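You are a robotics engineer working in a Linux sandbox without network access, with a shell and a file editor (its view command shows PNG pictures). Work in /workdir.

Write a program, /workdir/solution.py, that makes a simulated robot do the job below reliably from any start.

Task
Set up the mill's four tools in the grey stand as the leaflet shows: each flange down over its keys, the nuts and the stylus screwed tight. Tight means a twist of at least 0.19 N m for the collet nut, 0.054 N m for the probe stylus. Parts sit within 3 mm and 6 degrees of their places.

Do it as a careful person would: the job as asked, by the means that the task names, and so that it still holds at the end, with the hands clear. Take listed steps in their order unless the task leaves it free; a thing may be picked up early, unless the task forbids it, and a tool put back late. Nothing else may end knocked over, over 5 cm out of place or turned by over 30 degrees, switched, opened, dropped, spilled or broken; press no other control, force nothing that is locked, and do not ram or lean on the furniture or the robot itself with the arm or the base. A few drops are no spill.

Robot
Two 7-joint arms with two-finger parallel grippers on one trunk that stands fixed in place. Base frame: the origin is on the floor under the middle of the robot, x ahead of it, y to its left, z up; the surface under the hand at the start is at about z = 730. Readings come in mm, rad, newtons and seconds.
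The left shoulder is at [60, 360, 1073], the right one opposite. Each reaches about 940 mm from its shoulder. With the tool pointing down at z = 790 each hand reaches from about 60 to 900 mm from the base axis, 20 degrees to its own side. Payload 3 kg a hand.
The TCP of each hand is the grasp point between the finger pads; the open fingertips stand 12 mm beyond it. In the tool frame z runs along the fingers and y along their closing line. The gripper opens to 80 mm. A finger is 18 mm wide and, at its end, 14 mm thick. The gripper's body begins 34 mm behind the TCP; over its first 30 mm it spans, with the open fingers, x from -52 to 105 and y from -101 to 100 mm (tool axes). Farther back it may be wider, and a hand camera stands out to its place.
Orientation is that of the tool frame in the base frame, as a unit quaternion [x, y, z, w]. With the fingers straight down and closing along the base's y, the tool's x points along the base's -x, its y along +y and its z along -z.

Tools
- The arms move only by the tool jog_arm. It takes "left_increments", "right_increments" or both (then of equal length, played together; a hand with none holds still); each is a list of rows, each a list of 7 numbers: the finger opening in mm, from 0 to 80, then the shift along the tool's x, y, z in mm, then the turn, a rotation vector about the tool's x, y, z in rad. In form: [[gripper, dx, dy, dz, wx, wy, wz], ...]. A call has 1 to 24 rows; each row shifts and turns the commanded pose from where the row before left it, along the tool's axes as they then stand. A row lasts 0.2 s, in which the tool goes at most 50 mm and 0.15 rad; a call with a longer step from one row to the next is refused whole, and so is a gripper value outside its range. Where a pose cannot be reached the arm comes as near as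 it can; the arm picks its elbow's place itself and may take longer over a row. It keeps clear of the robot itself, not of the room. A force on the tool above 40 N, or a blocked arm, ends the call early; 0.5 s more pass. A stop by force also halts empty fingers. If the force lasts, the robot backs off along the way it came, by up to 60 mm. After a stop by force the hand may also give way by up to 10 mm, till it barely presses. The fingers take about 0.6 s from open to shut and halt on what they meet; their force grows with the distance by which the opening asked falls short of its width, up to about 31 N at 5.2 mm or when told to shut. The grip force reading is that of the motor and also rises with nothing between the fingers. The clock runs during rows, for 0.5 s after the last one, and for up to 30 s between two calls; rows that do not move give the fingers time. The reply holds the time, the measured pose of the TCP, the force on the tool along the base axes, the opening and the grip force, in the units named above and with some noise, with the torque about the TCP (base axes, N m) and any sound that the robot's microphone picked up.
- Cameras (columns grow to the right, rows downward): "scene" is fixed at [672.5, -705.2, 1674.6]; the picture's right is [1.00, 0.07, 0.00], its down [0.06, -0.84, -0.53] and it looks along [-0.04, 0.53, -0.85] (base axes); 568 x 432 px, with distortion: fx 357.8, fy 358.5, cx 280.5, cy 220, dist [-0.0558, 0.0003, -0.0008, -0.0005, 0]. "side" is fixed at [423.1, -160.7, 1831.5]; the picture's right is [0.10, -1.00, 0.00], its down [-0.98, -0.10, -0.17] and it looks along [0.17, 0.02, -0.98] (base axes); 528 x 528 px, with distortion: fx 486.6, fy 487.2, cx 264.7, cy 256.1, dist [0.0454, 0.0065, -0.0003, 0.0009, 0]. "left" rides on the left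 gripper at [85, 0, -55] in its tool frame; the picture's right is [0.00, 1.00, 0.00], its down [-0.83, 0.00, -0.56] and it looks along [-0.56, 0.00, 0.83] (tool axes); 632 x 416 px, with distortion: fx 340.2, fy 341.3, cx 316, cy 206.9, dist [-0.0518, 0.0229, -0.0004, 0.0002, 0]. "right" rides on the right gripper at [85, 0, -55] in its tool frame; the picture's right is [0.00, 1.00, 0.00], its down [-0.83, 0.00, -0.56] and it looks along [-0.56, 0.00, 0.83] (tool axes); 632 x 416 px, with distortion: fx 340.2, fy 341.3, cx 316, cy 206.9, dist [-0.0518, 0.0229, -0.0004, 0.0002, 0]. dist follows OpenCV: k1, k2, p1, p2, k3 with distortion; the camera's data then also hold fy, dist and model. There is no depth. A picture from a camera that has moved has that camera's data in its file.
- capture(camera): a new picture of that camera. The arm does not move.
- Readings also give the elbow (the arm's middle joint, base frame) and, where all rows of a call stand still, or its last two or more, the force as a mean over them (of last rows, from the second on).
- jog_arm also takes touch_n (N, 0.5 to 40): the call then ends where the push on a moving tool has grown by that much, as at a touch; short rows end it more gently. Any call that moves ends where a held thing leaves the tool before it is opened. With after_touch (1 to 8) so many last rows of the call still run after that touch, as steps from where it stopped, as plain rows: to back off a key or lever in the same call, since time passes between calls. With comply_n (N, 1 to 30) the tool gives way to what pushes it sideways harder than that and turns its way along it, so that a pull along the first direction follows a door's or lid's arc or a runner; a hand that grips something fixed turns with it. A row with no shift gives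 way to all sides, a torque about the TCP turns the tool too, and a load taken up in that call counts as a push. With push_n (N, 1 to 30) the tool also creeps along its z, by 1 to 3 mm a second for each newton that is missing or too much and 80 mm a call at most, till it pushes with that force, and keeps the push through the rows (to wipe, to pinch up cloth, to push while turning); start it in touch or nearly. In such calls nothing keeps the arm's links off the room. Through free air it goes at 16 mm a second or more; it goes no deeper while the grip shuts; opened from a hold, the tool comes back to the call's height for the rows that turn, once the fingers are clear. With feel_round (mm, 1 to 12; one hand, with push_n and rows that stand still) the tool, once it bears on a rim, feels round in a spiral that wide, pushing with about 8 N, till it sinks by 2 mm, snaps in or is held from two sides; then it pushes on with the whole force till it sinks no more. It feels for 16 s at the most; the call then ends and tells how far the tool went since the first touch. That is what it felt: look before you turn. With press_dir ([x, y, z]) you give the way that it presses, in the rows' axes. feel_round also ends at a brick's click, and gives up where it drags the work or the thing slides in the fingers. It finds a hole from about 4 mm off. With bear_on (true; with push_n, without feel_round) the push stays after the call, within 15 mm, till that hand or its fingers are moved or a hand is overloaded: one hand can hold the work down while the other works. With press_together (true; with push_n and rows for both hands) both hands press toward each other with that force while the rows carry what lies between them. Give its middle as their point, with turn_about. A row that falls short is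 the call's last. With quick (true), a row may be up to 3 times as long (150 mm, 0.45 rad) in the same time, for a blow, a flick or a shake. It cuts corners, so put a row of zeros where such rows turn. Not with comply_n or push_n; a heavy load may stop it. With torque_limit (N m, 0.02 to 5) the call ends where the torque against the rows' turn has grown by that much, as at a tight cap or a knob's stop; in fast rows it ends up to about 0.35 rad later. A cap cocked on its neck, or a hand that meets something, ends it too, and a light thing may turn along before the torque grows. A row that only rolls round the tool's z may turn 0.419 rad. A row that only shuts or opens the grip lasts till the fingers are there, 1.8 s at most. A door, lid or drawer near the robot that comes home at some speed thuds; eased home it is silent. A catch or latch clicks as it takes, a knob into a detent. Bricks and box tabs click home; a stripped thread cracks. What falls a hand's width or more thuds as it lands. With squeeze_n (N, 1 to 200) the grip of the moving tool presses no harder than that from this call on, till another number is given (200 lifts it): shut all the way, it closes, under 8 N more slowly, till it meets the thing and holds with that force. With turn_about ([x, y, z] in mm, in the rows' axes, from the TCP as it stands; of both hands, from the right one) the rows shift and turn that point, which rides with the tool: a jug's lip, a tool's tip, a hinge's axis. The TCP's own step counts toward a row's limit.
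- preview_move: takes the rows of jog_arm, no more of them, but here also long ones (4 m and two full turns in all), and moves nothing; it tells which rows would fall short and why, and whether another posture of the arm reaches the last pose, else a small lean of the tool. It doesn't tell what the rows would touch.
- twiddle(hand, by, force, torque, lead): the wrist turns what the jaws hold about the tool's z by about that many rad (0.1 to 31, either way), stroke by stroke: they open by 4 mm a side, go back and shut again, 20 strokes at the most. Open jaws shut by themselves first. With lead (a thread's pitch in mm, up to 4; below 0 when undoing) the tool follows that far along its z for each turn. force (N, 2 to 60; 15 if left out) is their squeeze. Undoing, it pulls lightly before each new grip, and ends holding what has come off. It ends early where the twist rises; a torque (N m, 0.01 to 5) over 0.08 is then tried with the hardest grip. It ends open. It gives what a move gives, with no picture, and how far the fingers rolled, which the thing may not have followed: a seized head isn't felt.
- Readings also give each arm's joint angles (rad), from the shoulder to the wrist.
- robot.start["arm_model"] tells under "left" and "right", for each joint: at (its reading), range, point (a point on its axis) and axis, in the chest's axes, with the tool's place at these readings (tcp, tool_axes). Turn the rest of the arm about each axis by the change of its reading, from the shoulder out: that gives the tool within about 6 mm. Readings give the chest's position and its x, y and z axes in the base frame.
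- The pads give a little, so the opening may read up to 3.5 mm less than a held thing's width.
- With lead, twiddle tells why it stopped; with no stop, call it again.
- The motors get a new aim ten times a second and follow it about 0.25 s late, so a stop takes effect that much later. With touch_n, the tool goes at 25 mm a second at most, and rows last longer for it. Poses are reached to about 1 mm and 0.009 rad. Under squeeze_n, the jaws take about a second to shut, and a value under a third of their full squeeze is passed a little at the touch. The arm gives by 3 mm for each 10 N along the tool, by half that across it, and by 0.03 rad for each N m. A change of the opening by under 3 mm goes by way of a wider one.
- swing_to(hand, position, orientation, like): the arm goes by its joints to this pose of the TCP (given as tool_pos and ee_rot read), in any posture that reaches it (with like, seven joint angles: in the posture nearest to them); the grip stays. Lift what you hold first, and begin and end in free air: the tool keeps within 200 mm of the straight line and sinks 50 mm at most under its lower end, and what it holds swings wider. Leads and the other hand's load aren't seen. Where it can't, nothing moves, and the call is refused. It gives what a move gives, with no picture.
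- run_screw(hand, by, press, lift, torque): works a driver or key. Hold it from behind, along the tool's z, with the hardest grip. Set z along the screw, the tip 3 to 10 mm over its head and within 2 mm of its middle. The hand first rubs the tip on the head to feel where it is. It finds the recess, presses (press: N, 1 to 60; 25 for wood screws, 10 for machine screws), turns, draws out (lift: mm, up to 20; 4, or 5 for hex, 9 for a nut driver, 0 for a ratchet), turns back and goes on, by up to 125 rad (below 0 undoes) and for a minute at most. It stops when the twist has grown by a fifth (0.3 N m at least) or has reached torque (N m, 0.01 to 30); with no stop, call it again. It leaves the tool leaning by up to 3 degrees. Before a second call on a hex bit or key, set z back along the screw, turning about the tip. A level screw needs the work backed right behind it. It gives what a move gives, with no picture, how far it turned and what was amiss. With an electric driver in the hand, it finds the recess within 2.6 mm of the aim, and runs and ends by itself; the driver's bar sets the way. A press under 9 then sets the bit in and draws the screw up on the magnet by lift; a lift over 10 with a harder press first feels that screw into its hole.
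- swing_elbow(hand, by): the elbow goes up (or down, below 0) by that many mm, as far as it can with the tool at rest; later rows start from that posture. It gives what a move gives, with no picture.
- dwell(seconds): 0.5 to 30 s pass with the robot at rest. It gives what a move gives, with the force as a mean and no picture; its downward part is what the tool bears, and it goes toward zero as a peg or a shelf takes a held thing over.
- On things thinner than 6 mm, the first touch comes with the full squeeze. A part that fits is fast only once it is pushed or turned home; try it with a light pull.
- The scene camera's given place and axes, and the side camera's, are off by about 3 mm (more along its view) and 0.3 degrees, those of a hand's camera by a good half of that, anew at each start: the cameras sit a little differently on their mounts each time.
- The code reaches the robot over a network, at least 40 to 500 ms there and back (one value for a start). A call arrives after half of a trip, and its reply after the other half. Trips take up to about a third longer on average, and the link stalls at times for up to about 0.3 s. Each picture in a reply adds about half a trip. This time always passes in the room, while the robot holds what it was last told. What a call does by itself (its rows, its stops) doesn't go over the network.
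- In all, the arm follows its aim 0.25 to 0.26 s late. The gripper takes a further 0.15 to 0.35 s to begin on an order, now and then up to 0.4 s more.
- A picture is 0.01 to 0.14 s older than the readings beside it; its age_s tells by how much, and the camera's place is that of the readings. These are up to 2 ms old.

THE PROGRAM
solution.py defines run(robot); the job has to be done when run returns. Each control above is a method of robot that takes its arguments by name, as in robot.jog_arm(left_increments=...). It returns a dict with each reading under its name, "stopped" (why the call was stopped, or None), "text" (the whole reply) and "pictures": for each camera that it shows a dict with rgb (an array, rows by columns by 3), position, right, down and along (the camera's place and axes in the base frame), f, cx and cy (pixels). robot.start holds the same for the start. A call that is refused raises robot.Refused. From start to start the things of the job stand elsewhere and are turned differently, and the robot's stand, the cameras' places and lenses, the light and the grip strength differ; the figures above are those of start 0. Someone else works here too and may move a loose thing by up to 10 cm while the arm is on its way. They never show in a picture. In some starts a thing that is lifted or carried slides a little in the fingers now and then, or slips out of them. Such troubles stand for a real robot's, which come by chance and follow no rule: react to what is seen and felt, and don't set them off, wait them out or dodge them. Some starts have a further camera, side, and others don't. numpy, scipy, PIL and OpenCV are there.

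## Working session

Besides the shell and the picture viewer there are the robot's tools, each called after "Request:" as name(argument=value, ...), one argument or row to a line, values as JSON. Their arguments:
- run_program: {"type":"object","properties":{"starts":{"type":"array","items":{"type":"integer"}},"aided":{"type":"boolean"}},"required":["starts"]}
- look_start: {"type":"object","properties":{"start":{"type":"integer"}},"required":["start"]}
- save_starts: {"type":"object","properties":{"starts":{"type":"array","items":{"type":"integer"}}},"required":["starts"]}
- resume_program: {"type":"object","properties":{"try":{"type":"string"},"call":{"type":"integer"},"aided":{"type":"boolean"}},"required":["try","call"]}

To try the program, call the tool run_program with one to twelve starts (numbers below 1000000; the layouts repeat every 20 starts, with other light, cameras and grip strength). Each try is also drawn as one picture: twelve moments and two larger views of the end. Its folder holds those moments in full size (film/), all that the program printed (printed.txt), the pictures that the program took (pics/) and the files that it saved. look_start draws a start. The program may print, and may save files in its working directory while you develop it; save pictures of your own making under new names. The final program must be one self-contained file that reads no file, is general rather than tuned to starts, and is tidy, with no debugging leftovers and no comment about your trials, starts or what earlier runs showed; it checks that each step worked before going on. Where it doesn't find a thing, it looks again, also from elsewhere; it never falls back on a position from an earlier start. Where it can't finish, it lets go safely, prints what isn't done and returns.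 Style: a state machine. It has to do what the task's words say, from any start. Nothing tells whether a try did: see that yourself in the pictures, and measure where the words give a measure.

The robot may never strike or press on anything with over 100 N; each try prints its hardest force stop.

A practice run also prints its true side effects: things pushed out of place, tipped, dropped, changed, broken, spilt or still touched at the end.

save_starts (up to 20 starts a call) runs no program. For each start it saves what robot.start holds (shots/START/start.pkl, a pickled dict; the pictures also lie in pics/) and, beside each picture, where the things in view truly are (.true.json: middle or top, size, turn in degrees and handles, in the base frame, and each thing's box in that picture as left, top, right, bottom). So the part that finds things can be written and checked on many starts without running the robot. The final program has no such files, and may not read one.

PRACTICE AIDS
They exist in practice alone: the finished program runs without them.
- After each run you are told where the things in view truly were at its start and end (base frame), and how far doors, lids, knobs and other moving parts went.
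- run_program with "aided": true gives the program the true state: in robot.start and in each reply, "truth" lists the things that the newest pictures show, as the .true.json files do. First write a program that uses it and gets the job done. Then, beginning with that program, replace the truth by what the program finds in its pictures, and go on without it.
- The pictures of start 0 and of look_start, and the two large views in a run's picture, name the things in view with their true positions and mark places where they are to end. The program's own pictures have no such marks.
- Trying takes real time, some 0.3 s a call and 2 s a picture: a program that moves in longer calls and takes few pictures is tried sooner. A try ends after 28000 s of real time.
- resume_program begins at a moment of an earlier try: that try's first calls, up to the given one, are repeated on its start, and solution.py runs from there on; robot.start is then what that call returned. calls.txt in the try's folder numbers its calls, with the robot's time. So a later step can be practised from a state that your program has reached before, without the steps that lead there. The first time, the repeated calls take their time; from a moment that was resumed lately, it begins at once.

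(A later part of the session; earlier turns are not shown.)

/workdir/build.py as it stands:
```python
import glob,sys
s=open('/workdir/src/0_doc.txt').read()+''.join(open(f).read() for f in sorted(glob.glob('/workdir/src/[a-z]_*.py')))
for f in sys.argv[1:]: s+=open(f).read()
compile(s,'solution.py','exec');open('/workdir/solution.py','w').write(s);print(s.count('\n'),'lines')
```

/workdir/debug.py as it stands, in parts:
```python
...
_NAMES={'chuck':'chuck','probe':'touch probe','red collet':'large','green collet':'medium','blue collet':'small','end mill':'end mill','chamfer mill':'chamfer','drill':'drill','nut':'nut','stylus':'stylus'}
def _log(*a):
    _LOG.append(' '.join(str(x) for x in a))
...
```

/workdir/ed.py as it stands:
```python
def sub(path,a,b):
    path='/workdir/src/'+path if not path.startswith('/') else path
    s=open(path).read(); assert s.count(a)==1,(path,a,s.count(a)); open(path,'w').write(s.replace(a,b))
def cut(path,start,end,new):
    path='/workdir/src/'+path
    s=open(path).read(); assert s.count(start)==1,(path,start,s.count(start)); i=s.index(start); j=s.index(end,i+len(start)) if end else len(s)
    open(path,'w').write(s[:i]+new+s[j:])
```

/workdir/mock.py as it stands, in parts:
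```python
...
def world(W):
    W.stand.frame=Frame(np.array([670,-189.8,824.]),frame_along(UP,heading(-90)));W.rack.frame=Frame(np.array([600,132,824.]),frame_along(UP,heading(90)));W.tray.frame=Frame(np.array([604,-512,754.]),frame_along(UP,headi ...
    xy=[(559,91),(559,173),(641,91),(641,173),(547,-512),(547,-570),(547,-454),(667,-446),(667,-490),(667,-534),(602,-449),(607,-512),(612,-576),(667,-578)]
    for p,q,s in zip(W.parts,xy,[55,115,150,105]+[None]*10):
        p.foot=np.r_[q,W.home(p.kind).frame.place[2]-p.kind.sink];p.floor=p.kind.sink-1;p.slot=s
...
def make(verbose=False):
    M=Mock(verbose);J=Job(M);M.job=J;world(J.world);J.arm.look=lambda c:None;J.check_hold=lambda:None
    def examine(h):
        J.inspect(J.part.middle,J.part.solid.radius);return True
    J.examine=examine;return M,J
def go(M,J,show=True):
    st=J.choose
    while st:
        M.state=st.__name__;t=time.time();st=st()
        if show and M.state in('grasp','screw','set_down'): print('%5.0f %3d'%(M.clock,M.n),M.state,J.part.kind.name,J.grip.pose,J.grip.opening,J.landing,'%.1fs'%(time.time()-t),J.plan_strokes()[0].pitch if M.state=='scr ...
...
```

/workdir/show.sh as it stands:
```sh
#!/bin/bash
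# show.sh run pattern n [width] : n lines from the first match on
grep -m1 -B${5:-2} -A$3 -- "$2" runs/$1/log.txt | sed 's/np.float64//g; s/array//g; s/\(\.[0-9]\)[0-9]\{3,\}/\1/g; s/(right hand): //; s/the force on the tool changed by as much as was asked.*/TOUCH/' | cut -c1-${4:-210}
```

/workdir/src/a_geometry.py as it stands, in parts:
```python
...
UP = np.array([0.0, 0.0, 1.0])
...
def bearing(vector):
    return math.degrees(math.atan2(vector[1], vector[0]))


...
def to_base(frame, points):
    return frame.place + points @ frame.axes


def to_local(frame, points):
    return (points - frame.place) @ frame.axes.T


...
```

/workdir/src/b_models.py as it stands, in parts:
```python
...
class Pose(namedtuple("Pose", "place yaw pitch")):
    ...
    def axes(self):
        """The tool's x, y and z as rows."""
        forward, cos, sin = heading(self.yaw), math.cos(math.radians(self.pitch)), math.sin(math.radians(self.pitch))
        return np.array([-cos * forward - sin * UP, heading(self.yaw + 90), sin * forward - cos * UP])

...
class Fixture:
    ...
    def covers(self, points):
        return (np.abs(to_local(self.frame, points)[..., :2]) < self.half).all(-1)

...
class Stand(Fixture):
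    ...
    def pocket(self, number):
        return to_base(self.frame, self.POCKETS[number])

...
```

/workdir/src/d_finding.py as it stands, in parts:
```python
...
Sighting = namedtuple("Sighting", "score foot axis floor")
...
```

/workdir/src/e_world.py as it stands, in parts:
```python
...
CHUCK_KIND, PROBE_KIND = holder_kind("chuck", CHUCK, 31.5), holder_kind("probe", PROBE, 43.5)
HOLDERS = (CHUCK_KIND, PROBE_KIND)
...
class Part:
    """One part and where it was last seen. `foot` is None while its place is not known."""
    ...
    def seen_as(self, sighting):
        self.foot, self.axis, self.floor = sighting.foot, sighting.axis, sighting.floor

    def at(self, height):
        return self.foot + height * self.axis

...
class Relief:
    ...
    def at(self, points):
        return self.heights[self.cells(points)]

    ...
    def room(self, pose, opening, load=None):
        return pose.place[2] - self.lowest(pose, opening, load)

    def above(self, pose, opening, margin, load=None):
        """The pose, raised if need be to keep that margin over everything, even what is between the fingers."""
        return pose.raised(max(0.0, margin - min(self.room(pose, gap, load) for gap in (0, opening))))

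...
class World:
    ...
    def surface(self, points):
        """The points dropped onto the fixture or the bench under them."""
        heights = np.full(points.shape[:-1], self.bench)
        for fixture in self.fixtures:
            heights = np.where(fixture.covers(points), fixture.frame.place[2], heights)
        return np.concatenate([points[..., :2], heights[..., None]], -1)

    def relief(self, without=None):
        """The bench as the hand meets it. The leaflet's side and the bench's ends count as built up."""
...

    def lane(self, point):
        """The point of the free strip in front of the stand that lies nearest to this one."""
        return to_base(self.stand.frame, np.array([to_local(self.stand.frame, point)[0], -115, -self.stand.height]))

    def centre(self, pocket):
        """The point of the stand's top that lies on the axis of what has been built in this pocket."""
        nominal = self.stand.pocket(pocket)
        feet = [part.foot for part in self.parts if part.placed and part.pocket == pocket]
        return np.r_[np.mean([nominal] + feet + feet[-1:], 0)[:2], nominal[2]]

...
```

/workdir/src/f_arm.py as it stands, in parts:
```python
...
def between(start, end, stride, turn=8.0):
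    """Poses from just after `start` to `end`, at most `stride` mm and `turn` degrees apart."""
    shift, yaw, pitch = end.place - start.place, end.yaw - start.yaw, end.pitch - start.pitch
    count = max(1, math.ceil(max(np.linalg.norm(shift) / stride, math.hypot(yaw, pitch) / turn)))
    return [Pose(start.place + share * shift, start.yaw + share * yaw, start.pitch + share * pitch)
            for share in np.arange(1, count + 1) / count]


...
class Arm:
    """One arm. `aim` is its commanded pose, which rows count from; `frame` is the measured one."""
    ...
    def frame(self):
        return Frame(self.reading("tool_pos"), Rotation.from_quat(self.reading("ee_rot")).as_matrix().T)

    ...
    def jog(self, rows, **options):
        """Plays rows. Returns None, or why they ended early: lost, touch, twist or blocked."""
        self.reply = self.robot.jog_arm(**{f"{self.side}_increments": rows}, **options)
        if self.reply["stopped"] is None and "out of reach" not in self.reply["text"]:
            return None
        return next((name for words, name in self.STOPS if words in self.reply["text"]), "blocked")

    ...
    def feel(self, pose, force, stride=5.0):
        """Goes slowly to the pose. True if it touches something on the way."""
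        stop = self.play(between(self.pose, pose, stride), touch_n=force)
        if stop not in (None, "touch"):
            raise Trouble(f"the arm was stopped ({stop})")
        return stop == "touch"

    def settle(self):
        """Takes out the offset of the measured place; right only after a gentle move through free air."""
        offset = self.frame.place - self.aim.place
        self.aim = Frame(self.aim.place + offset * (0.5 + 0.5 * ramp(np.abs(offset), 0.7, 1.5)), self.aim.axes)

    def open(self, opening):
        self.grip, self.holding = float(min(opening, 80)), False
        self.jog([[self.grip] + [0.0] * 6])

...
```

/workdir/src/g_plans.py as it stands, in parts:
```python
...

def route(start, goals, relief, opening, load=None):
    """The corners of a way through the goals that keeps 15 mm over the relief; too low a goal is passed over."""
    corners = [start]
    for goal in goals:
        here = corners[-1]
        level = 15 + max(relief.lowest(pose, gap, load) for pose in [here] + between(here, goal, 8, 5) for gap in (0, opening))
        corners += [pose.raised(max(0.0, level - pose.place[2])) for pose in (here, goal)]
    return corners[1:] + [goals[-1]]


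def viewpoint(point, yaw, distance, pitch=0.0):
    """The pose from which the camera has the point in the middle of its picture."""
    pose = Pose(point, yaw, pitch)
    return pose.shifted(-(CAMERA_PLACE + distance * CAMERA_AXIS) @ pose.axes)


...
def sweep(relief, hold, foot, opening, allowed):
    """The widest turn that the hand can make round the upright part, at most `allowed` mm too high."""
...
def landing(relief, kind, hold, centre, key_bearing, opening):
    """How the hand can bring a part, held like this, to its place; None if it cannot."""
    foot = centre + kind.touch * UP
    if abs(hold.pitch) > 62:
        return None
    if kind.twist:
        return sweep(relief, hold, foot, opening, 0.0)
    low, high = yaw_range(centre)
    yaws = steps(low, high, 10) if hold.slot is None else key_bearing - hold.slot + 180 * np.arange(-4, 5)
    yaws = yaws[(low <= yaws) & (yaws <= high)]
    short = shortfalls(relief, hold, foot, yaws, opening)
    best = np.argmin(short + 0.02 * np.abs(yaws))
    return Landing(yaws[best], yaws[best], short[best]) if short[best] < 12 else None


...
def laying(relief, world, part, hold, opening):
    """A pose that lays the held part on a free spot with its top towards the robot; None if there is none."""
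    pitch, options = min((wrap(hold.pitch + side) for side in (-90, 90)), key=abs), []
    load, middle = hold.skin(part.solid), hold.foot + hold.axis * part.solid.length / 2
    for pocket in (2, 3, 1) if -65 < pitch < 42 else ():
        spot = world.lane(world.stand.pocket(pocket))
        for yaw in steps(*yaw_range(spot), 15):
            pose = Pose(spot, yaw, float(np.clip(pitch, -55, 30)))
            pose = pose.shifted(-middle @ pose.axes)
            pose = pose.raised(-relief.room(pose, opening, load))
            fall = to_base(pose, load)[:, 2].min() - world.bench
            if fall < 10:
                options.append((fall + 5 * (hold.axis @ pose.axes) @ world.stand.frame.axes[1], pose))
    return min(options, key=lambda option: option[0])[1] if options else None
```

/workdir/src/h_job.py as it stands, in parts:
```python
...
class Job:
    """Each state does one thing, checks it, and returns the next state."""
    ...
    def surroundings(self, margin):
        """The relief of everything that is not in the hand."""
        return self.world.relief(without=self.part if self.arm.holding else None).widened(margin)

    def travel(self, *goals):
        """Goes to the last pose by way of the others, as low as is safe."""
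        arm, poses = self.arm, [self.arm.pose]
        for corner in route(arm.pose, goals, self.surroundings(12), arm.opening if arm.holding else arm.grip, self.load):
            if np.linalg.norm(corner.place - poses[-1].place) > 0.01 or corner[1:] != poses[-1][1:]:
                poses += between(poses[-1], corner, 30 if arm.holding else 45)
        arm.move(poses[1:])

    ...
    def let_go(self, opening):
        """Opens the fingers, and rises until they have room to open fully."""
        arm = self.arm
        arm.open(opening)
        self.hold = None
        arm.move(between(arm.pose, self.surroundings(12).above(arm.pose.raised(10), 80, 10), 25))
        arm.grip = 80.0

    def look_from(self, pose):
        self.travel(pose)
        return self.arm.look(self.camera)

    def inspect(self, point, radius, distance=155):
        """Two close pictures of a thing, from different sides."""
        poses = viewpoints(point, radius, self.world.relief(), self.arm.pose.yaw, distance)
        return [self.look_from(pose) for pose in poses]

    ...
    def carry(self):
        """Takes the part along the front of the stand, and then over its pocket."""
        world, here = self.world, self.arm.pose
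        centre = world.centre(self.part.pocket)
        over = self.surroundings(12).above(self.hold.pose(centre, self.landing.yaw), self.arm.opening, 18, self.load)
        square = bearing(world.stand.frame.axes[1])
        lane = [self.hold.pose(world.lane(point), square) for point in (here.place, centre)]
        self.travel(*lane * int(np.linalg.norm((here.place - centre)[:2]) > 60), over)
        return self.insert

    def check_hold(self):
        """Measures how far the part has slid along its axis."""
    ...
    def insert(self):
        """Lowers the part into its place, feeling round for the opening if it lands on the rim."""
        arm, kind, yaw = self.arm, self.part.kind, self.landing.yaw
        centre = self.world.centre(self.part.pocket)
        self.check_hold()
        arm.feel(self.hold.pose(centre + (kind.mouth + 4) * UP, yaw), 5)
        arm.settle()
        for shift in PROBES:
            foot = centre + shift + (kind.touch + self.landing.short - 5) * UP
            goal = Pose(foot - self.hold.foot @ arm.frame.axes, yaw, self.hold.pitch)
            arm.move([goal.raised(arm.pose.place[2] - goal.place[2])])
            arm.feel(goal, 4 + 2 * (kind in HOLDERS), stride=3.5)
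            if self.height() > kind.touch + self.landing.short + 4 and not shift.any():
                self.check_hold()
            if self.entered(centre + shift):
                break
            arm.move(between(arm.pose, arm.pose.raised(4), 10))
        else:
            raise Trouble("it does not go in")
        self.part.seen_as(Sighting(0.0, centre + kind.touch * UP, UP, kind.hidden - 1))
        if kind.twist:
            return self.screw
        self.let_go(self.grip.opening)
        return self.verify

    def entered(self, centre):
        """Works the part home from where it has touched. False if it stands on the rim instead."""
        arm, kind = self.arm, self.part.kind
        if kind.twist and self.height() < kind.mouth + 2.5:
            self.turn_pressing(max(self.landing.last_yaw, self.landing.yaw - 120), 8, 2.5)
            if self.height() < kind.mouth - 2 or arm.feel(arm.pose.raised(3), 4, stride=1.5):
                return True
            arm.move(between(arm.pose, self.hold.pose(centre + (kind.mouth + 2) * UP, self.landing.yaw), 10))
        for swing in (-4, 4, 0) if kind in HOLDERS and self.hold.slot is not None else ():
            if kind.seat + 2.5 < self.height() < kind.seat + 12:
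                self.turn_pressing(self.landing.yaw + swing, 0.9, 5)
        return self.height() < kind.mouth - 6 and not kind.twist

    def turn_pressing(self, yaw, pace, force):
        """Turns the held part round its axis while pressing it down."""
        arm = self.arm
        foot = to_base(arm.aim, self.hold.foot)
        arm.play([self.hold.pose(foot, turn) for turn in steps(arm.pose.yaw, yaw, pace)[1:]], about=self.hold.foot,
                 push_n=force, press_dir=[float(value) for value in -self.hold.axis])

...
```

```bash
cd /workdir && ./show.sh 016_start2 "STATE grasp ('nut', 0)" 22 200 0; ./show.sh 016_start2 "STATE grasp ('stylus', 3)" 20 200 0;  grep -h "entered" runs/016_start*/log.txt | awk '{print $2,$NF}' | sort | uniq -c | sort -k3n | tr '\n' ';'
```

```text
 496.5 #260 STATE grasp ('nut', 0) att 4
  GRIP Pose(place=([ 546.4, -490.1,  778.9]), yaw=(20.0), pitch=0.0) op 59 merit -0.0 hold Hold(foot=([ 0.,  0., 25.]), axis=([ 0.,  0., -1.]), slot=None) Landing(yaw=(213.5), last_yaw=(-78.4), short=
    499.3 #262 5  [ 546.4 -489.9  808. ] yaw 20 p 0 F [0.3, -0.2, 0.7] Tz 0.02 op 59.0 j7 -1.018 
    500.6 #263 3 {'touch_n': 6} [ 547.3 -490.1  792.7] yaw 20 p 0 F [0.2, 0.5, -0.6] Tz -0.01 op 59.0 j7 -1.047 
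    502.1 #264 4 {'touch_n': 6} [ 546.9 -490.3  778.1] yaw 20 p 0 F [0.1, -0.4, -0.2] Tz -0.03 op 59.0 j7 -1.073 
    504.1 #265 3  [ 547.  -490.4  778.2] yaw 20 p 0 F [-0.2, 0.3, -0.2] Tz 0.0 op 41.8 j7 -1.072 
 504.1 #265 STATE lift ('nut', 0) att 4
    505.3 #266 2 {'touch_n': 22} [ 547.  -490.5  786.6] yaw 20 p 0 F [0.2, -0.8, -1.8] Tz 0.03 op 41.8 j7 -1.056 
 505.3 #266 STATE carry ('nut', 0) att 4
    510.9 #267 24  [553.4 -66.3 895.6] yaw 0 p 0 F [0.0, 0.9, -1.1] Tz 0.03 op 41.8 j7 0.262 
    516.5 #268 24  [643.1 -67.4 974.7] yaw -194 p -0 F [-0.8, 0.6, -1.0] Tz -0.01 op 41.8 j7 -2.529 
    518.4 #269 6  [668.2 -66.7 975.5] yaw -146 p -0 F [-0.9, 0.1, -1.4] Tz 0.01 op 41.8 j7 -3.348 
 518.4 #269 STATE insert ('nut', 0) att 4
    518.4 #270 picture 70
  HELD [ 0.5  0.  24.3] pitch 0.0 foot [668.7 -66.4 951.2] centre [668.6 -66.4 963.5] TRUE [669.0, -66.0, 964.0] yaw 87.0 tilt 0 z [951.0, 976.0]
    522.3 #271 14 {'touch_n': 5} [668.8 -66.6 909.5] yaw -147 p -0 F [-0.8, 0.4, -1.1] Tz 0.0 op 41.8 j7 -3.353 
    523.2 #272 1  [669.6 -67.8 910.1] yaw -147 p -0 F [-0.7, 0.1, -1.5] Tz 0.02 op 41.8 j7 -3.355 
    524.7 #273 4 {'touch_n': 4} [669.6 -67.6 902.2] yaw -147 p -0 F [-0.8, 0.8, -1.5] Tz 0.01 op 41.8 j7 -3.355 ['stopped in row 4 TOUCH
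    528.4 #274 15 {'push_n': 2.5} [670.5 -66.  901.7] yaw -266 p -0 F [-1.2, 1.4, 0.8] Tz 0.0 op 41.8 j7 -1.386 
  entered True [670.2 -67.8 823.9] height 53.5
 528.4 #274 STATE screw ('nut', 0) att 4
  STROKES (Hold(foot=([ 0.,  0., 25.]), axis=([ 0.,  0., -1.]), slot=None), ([670.2, -67.8, 877. ]), Landing(yaw=(213.5), last_yaw=(-78.4), short=(5.0)))
    530.0 #276 1  [669.7 -67.  901.1] yaw -266 p -0 F [-1.0, 0.5, -0.5] Tz 0.02 op 53.3 j7 -1.389 
1031.0 #526 STATE grasp ('stylus', 3) att 1
  GRIP Pose(place=([ 667.5, -578.1,  768.9]), yaw=(20.0), pitch=0.0) op 31 merit -0.0 hold Hold(foot=([ 0.,  0., 22.]), axis=([ 0.,  0., -1.]), slot=None) Landing(yaw=(192.3), last_yaw=(-99.6), short=
   1035.8 #528 9  [ 669.  -577.5  825.7] yaw 20 p 0 F [-0.4, 0.9, -0.1] Tz -0.03 op 31.1 j7 -1.161 
   1037.1 #529 3 {'touch_n': 6} [ 668.  -578.9  810.8] yaw 20 p 0 F [0.3, -0.3, 0.1] Tz -0.04 op 31.1 j7 -1.166 
   1040.1 #530 11 {'touch_n': 6} [ 668.5 -578.6  769.1] yaw 20 p 0 F [0.1, -0.2, 0.1] Tz 0.03 op 31.1 j7 -1.183 
   1041.6 #531 3  [ 668.3 -578.1  769.2] yaw 20 p 0 F [-0.2, 0.1, 0.7] Tz 0.0 op 12.9 j7 -1.183 
1041.6 #531 STATE lift ('stylus', 3) att 1
   1043.2 #532 4 {'touch_n': 22} [ 668.1 -578.5  784. ] yaw 20 p 0 F [0.6, 0.0, -0.8] Tz 0.03 op 12.9 j7 -1.185 
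1043.2 #532 STATE carry ('stylus', 3) att 1
   1048.8 #533 24  [ 573.9 -313.4  938.4] yaw 31 p 0 F [-0.3, -0.1, 0.3] Tz -0.04 op 12.9 j7 -0.712 
   1053.9 #534 21  [ 669.2 -313.9  939.6] yaw -167 p 0 F [0.4, -0.9, -0.8] Tz 0.03 op 12.9 j7 -3.464 
1053.9 #534 STATE insert ('stylus', 3) att 1
   1053.9 #535 picture 85
  HELD [ 0.8  0.  22.3] pitch 0.0 foot [ 669.9 -313.7  917.3] centre [ 670.  -313.7  941.6] TRUE [670.0, -314.0, 942.0] yaw 83.0 tilt 1 z [918.0, 967.0]
   1055.6 #536 3 {'touch_n': 5} [ 669.7 -313.8  926.2] yaw -167 p 0 F [-1.0, -0.4, -0.2] Tz 0.01 op 12.9 j7 -3.473 
   1056.5 #537 1  [ 669.7 -313.8  926.4] yaw -167 p 0 F [-0.3, 0.9, 0.2] Tz 0.0 op 12.9 j7 -3.473 
   1058.0 #538 4 {'touch_n': 4} [ 669.9 -313.7  920.8] yaw -167 p 0 F [-0.3, -0.2, 0.0] Tz 0.02 op 12.9 j7 -3.475 ['stopped in row 4 TOUCH
   1061.7 #539 15 {'push_n': 2.5} [ 670.  -312.8  918.4] yaw 73 p 0 F [-0.4, -0.7, 2.8] Tz 0.0 op 12.9 j7 -1.499 
  entered True [ 670.2 -313.1  823.9] height 72.2
1061.7 #539 STATE screw ('stylus', 3) att 1
  STROKES (Hold(foot=([ 0.,  0., 22.]), axis=([ 0.,  0., -1.]), slot=None), ([ 670.2, -313.1,  893.9]), Landing(yaw=(192.3), last_yaw=(-99.6), short=(0.0)))
      2 True -89.2;      5 True -89.1;      2 True -89.0;      6 True -88.9;      4 True -88.8;      2 True -88.7;      2 True -88.6;      3 True -88.5;      1 True -88.4;      1 True -88.3;      1 True -88.2;      1 True -88.1;      1 True -87.7;      1 True -87.6;      1 True -86.9;      1 True -82.1;      1 True -68.5;      1 True -31.2;      1 True -20.0;      1 True 35.6;      1 True 35.7;      6 True 35.8;      8 True 35.9;     10 True 36.0;      5 True 36.1;      6 True 36.2;      1 True 36.3;      1 True 37.0;      1 True 37.3;      1 True 37.4;      1 True 37.6;      1 True 37.7;      1 True 38.3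;      1 True 39.6;      1 True 40.8;      1 True 43.2;      1 True 50.6;      1 True 51.9;      1 True 53.1;      2 True 53.2;      5 True 53.4;      3 True 53.5;      6 True 53.6;      2 True 53.7;      2 True 53.8;      1 True 57.1;      1 False 68.7;      1 False 69.1;      1 False 69.7;      1 False 70.9;      1 False 71.0;      2 False 71.6;      2 True 72.0;      1 True 72.1;      1 True 72.2;      2 True 72.3;      1 True 72.4;      1 False 73.0;      1 True 73.0;      1 False 73.2;      1 False 77.9;      1 False 78.0;      1 False 78.3;      1 False 89.9;
```

```bash
cd /workdir && cp -r src src_016 && python - <<'E'
from ed import *
cut('g_plans.py','def route(','def viewpoint(','''def taut(way):
    """The corners, after the first pose, of a string drawn tight over these evenly spaced poses."""
    heights = np.array([pose.place[2] for pose in way])
    excess = heights - np.linspace(heights[0], heights[-1], len(way))
    peak = excess.argmax()
    return taut(way[:peak + 1]) + taut(way[peak:]) if excess[peak] > 2 else way[-1:]


def route(start, goals, relief, opening, load=None):
    """The corners of the shortest way over the goals that keeps 15 mm above the relief, and on to the last goal."""
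    corners = [start]
    for goal in goals:
        way = [relief.above(pose, opening, 15, load) for pose in corners[-1:] + between(corners[-1], goal, 8, 5)]
        corners += way[:1] + taut(way)
    return corners[1:] + goals[-1:]


''')
sub('h_job.py','route(arm.pose, goals, self','route(arm.pose, list(goals), self')
sub('h_job.py','30 if arm.holding else 45','36 if arm.holding else 45')
cut('e_world.py','    def lane(','    def centre(','''    def lane(self, point, solid):
        """The point of the free strip in front of the stand that lies nearest to this one. The longer the part,
        the farther this keeps from the bench's edge."""
        along = to_local(self.stand.frame, point)[0]
        return to_base(self.stand.frame, np.array([along, solid.length / 3 - 165, -self.stand.height]))

''')
sub('h_job.py','world.lane(point), square','world.lane(point, self.part.solid), square')
sub('g_plans.py','world.lane(world.stand.pocket(pocket))','world.lane(world.stand.pocket(pocket), part.solid)')
sub('g_plans.py','''        return sweep(relief, hold, foot, opening, 0.0)
''','''        turn = sweep(relief, hold, foot, opening, 0.0)
        return turn and turn._replace(yaw=min(turn.yaw, turn.last_yaw + 120))
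''')
sub('h_job.py','self.turn_pressing(max(self.landing.last_yaw, self.landing.yaw - 120), 8, 2.5)','self.turn_pressing(self.landing.last_yaw, 8, 2.5)')
sub('h_job.py','''        self.check_hold()
        arm.feel(self.hold.pose(centre + (kind.mouth + 4) * UP, yaw), 5)
        arm.settle()
''','''        if not arm.feel(self.hold.pose(centre + (kind.mouth + 4) * UP, yaw), 5):
            arm.settle()
''')
E
cat > exp/inject.py <<'E'

# ======== injected drops
import random as _random
_INJ=dict(at=None,count=0,want=lambda J:False,pick=lambda n:_random.randrange(n+2))
_play0=Arm.play;_jog0=Arm.jog;_carry0=Job.carry
def _carry(s):
    _INJ['armed']=_INJ['want'](s)
    return _carry0(s)
_carry.__name__='carry';Job.carry=_carry
def _play(s,poses,*a,**k):
    if _INJ.pop('armed',False):
        _INJ['at']=_INJ['pick'](len(poses));_INJ['count']=0;_INJ['op']=min(80,s.opening+9)
        p=poses[min(_INJ['at']+1,len(poses)-1)];_INJ['where']=p.place;_INJ['frac']='%d/%d'%(_INJ['at'],len(poses));_log('  INJECT',_INJ['frac'],p.place)
    return _play0(s,poses,*a,**k)
def _jog(s,rows,**k):
    if _INJ['at'] is not None:
        rows=[list(r) for r in rows]
        for r in rows:
            if _INJ['at']<=_INJ['count']<_INJ['at']+4: r[0]=_INJ['op']
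            _INJ['count']+=1
        if _INJ['count']>=_INJ['at']+4:
            _INJ['at']=None;k.pop('touch_n',None)
            stop=_jog0(s,rows,**k);_jog0(s,[[0.0]*7]);return stop
    return _jog0(s,rows,**k)
Arm.play=_play;Arm.jog=_jog
E
cat > exp/b3.py <<'E'
def _MAIN(J):
    _random.seed(int(J.robot.start['right_tool_pos'][0]*10+J.robot.start['left_tool_pos'][1]*1000))
    W=J.world;DATA=[];st=J.survey
    _INJ['want']=lambda s:s.part.kind not in HOLDERS or s.part.kind is PROBE_KIND and False
    _INJ['pick']=lambda n:_random.randrange(3,n)
    _ins=Job.insert
    while st:
        try:
            if st==J.insert and _INJ['at'] is not None: J.arm.jog([[0.0]*7]*5);J.arm.check_hold(None)
            st=st()
        except Trouble as e:
            p=J.part;old=p.foot
            if not isinstance(e,Dropped): print('trouble',p.kind.name,e)
            J.let_go(J.arm.opening+10);p.foot=None;first=len(_PICS);T={}
            for pose,_ in J.references:
                J.look_from(pose)
                for x in J.robot.truth:
                    if _NAMES[p.kind.name] in x['name']: T[tuple(x['centre'])]=x
            others=[q.at(q.solid.length/2) for q in W.parts if q.kind is p.kind and q.foot is not None]
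            T=[x for x in T.values() if all(np.linalg.norm(o-x['centre'])>16 for o in others)]
            print(p.kind.name,p.pocket,_INJ['frac'],_INJ['where'],'->',[(x['centre'],x['tilt']) for x in T[:1]+T[1:][-1:]])
            rec=dict(kind=p.kind.name,pocket=p.pocket,old=old,refs=first,truth=T,parts=[(q.kind.name,q.foot,q.axis,q.floor) for q in W.parts]);DATA.append(rec)
            if T and T[-1]['centre'][2]>700:
                c=np.array(T[-1]['centre']);q=Part(p.kind);q.foot=W.surface(c) if c[2]>824 or not W.stand.covers(c) else np.r_[c[:2],730];q.pocket=9
                if T[-1]['tilt']>30: q.foot=c-UP*p.solid.length/2
                W.parts.append(q);rec['close']=len(_PICS)
                try: J.inspect(c,p.solid.radius)
                except Trouble: J.arm.aim=J.arm.frame
            p.seen_as(Sighting(0,W.centre(p.pocket)+p.kind.seat*UP,UP,p.kind.hidden-1));p.placed=True
            st=J.choose
            _pickle.dump(DATA,open('drops.pkl','wb'))
E
python mock.py | tail -22; python build.py debug.py exp/inject.py exp/b3.py
```

```text
   13   6 grasp chuck Pose(place=array([641.,  91., 876.]), yaw=np.int64(15), pitch=0.0) 48.5 Landing(yaw=np.float64(-44.99426927592299), last_yaw=np.float64(-44.99426927592299), short=np.float64(0.0)) 0.2s  
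   48  22 grasp chuck Pose(place=array([559.,  91., 876.]), yaw=np.int64(10), pitch=0.0) 48.5 Landing(yaw=np.float64(45.00573072407701), last_yaw=np.float64(45.00573072407701), short=np.float64(0.0)) 0.2s  
   83  38 grasp chuck Pose(place=array([559., 173., 876.]), yaw=np.int64(10), pitch=0.0) 48.5 Landing(yaw=np.float64(-14.994269275922989), last_yaw=np.float64(-14.994269275922989), short=np.float64(0.0)) 0.2s  
  120  54 grasp probe Pose(place=array([641., 173., 876.]), yaw=np.int64(30), pitch=0.0) 60.5 Landing(yaw=np.float64(15.005730724077011), last_yaw=np.float64(15.005730724077011), short=np.float64(0.0)) 0.2s  
  155  70 grasp red collet Pose(place=array([ 547., -512.,  781.]), yaw=np.float64(20.0), pitch=0.0) 42 Landing(yaw=np.float64(-0.4613485798664101), last_yaw=np.float64(-0.4613485798664101), short=np.float64(0.0)) 0.2s  
  185  86 grasp green collet Pose(place=array([ 547., -570.,  781.]), yaw=np.float64(20.0), pitch=0.0) 42 Landing(yaw=np.float64(2.697482231354968), last_yaw=np.float64(2.697482231354968), short=np.float64(0.0)) 0.2s  
  213 101 grasp blue collet Pose(place=array([ 547., -454.,  781.]), yaw=np.float64(20.0), pitch=0.0) 42 Landing(yaw=np.float64(-4.4413786299282805), last_yaw=np.float64(-4.4413786299282805), short=np.float64(0.0)) 0.2s  
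  241 116 grasp end mill Pose(place=array([ 667., -446.,  798.]), yaw=np.float64(30.0), pitch=0.0) 33 Landing(yaw=np.float64(-0.4613485798664101), last_yaw=np.float64(-0.4613485798664101), short=np.float64(0.0)) 0.2s  
  273 132 grasp chamfer mill Pose(place=array([ 667., -490.,  794.]), yaw=np.float64(30.0), pitch=0.0) 29 Landing(yaw=np.float64(2.697482231354968), last_yaw=np.float64(2.697482231354968), short=np.float64(0.0)) 0.3s  
  304 148 grasp drill Pose(place=array([ 667., -534.,  804.]), yaw=np.float64(20.0), pitch=0.0) 25 Landing(yaw=np.float64(-4.4413786299282805), last_yaw=np.float64(-4.4413786299282805), short=np.float64(0.0)) 0.2s  
  333 163 grasp nut Pose(place=array([ 602., -449.,  779.]), yaw=np.float64(40.0), pitch=0.0) 59 Landing(yaw=np.float64(41.67198475346693), last_yaw=np.float64(-78.32801524653307), short=np.float64(0.0)) 0.2s  
  434 207 screw nut Pose(place=array([ 602., -449.,  779.]), yaw=np.float64(40.0), pitch=0.0) 59 Landing(yaw=np.float64(41.67198475346693), last_yaw=np.float64(-78.32801524653307), short=np.float64(0.0)) 0.3s 0.0 (array([669.99, -66.8 , 876.8 ]), Landing(yaw=np.float64(213.67198475346692), last_yaw=np.float64(-78.32801524653307), short=np.float64(4.8)))
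  450 215 grasp nut Pose(place=array([ 607., -512.,  779.]), yaw=np.float64(40.0), pitch=0.0) 59 Landing(yaw=np.float64(139.09748223135497), last_yaw=np.float64(19.097482231354974), short=np.float64(0.0)) 0.2s  
  575 288 screw nut Pose(place=array([ 607., -512.,  779.]), yaw=np.float64(40.0), pitch=0.0) 59 Landing(yaw=np.float64(139.09748223135497), last_yaw=np.float64(19.097482231354974), short=np.float64(0.0)) 0.3s 0.0 (array([ 670. , -148.8,  872.8]), Landing(yaw=np.float64(159.09748223135497), last_yaw=np.float64(23.097482231354974), short=np.float64(0.8)))
  593 296 grasp nut Pose(place=array([ 611.02, -573.31,  775.16]), yaw=np.float64(110.0), pitch=np.float64(-35.0)) 59.0 Landing(yaw=np.float64(7.958621370071725), last_yaw=np.float64(-92.04137862992827), short=np.float64(0.0)) 10.2s  
  797 409 screw nut Pose(place=array([ 611.02, -573.31,  775.16]), yaw=np.float64(110.0), pitch=np.float64(-35.0)) 59.0 Landing(yaw=np.float64(7.958621370071725), last_yaw=np.float64(-92.04137862992827), short=np.float64(0.0)) 0.3s -35.0 (array([ 670.  , -230.8 ,  872.61]), Landing(yaw=np.float64(7.958621370071725), last_yaw=np.float64(-68.04137862992827), short=np.float64(0.6140938200331221)))
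  816 417 grasp stylus Pose(place=array([ 667., -578.,  769.]), yaw=np.float64(20.0), pitch=0.0) 31 Landing(yaw=np.float64(20.424473325016635), last_yaw=np.float64(-99.57552667498337), short=np.float64(0.0)) 0.2s  
  911 459 screw stylus Pose(place=array([ 667., -578.,  769.]), yaw=np.float64(20.0), pitch=0.0) 31 Landing(yaw=np.float64(20.424473325016635), last_yaw=np.float64(-99.57552667498337), short=np.float64(0.0)) 0.3s 0.0 (array([ 670.01, -312.8 ,  894.  ]), Landing(yaw=np.float64(192.42447332501663), last_yaw=np.float64(-99.57552667498337), short=np.float64(0.0)))
917.1000000000513 463 23.537124156951904
1794 lines
```

```bash
cd /workdir && python - <<'E'
from ed import *
sub('e_world.py','solid.length / 3 - 165','solid.length / 3 - 172')
cut('h_job.py','''        world, here = self.world, self.arm.pose
''','        return self.insert','''        world, hold, opening, here = self.world, self.hold, self.arm.opening, self.arm.pose
        centre, relief = world.centre(self.part.pocket), self.surroundings(12)
        entry, turning = (world.lane(point, self.part.solid) for point in (here.place, centre))
        yaw = min((self.landing.yaw, bearing(world.stand.frame.axes[1])),
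                  key=lambda yaw: max(0.0, -relief.room(hold.pose(turning + 15 * UP, yaw), opening)))
        lane = [hold.pose(entry, yaw if abs(yaw - here.yaw) < 50 else here.yaw), hold.pose(turning, yaw)]
        over = relief.above(hold.pose(centre, self.landing.yaw), opening, 18, self.load)
        self.travel(*lane * int(np.linalg.norm((here.place - centre)[:2]) > 60), over)
''')
E
python - <<'E'
import sys;sys.path.insert(0,'/workdir')
from mock import *
M,J=make()
_m=Arm.move
def mv(s,poses,**k):
    if M.state=='carry': print(J.part.kind.name,len(poses),' '.join('%.0f,%.0f,%.0f/%.0f'%(*to_base(p,J.hold.foot),p.yaw) for p in poses[::2]))
    _m(s,poses,**k)
Arm.move=mv
go(M,J,False)
E
python build.py debug.py exp/inject.py exp/b3.py
```

```text
chuck 20 641,91,839/15 610,91,877/15 570,91,896/15 547,75,896/9 547,37,871/-5 547,-4,821/-21 547,-46,770/-37 561,-67,768/-45 588,-67,816/-45 636,-67,840/-45
chuck 20 559,91,839/10 554,91,839/24 549,91,839/38 547,62,839/45 547,3,823/45 547,-58,792/45 547,-119,761/45 561,-149,768/45 588,-149,816/45 636,-149,840/45
chuck 24 559,173,839/10 553,173,839/-2 547,173,839/-15 547,115,839/-15 547,57,839/-15 547,-4,827/-15 547,-69,804/-15 547,-134,780/-15 547,-198,757/-15 561,-231,768/-15 588,-231,816/-15 636,-231,840/-15
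probe 23 641,173,839/30 582,173,839/20 553,138,839/15 553,69,839/15 553,-1,830/15 553,-70,811/15 553,-139,792/15 553,-209,773/15 553,-278,754/15 570,-313,776/15 602,-313,839/15 670,-313,842/15
red collet 25 547,-512,769/20 522,-512,769/6 510,-484,769/-0 510,-429,769/-0 510,-367,767/-0 510,-301,762/-0 510,-234,757/-0 509,-167,752/-0 509,-100,747/-0 531,-67,770/-0 573,-67,821/-0 615,-67,871/-0 670,-67,899/-0
green collet 24 547,-570,769/20 522,-570,769/8 510,-537,769/3 510,-470,769/3 510,-403,769/3 510,-340,763/3 510,-276,757/3 510,-212,751/3 509,-149,745/3 552,-149,795/3 594,-149,846/3 636,-149,896/3
blue collet 19 547,-454,769/20 528,-454,769/8 510,-454,769/-4 510,-400,769/-4 510,-332,759/-4 510,-265,750/-4 531,-231,770/-4 573,-231,821/-4 615,-231,871/-4 670,-231,899/-4
end mill 27 667,-446,769/30 637,-446,794/24 568,-446,794/9 523,-446,769/-0 523,-399,769/-0 523,-332,764/-0 523,-266,759/-0 523,-200,755/-0 523,-133,750/-0 523,-67,745/-0 561,-67,798/-0 600,-67,852/-0 638,-67,905/-0 670,-67,912/-0
chamfer mill 26 667,-490,769/30 636,-490,792/24 606,-490,794/19 552,-490,781/8 521,-461,769/3 521,-403,769/3 521,-339,763/3 521,-276,757/3 521,-212,751/3 521,-149,745/3 562,-149,800/3 603,-149,855/3 643,-149,910/3
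drill 23 667,-534,769/20 630,-534,794/14 585,-534,794/6 525,-534,769/-4 525,-468,769/-4 525,-402,769/-4 525,-333,759/-4 525,-265,750/-4 545,-231,772/-4 584,-231,827/-4 624,-231,882/-4 670,-231,912/-4
nut 26 602,-449,769/40 565,-449,775/41 506,-449,769/42 506,-387,769/42 506,-316,763/42 506,-244,758/42 506,-173,753/42 506,-102,747/42 522,-67,772/42 554,-67,828/42 586,-67,883/42 615,-67,927/42 650,-67,950/42
nut 29 607,-512,769/40 569,-512,774/40 506,-512,769/40 506,-462,773/54 506,-412,776/67 506,-362,780/81 506,-304,780/97 506,-250,773/112 506,-199,759/125 506,-149,745/139 536,-149,803/139 566,-149,861/139 599,-149,907/139 635,-149,942/139 670,-149,944/139
nut 26 612,-576,769/110 541,-574,769/110 506,-548,774/102 506,-498,784/87 506,-448,794/72 506,-398,804/57 506,-347,814/42 506,-296,824/27 506,-251,830/14 525,-231,854/8 563,-231,900/8 588,-231,928/8 638,-231,955/8
stylus 23 667,-578,769/20 606,-578,769/20 545,-578,769/20 514,-544,769/20 514,-475,769/20 514,-406,769/20 514,-344,753/20 531,-313,768/20 565,-313,814/20 599,-313,858/20 634,-313,901/20 670,-313,919/20
1796 lines
```

```bash
cd /workdir && python - <<'E'
from ed import *
sub('h_job.py','''        lane = [hold.pose(entry, yaw if abs(yaw - here.yaw) < 50 else here.yaw), hold.pose(turning, yaw)]
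''','''        first = hold.pose(entry, yaw if abs(yaw - here.yaw) < 50 else here.yaw)
        lane = [first] + between(first, hold.pose(turning, yaw), 100, 90)
''')
E
python build.py debug.py exp/inject.py exp/b3.py
```

```text
1797 lines
```

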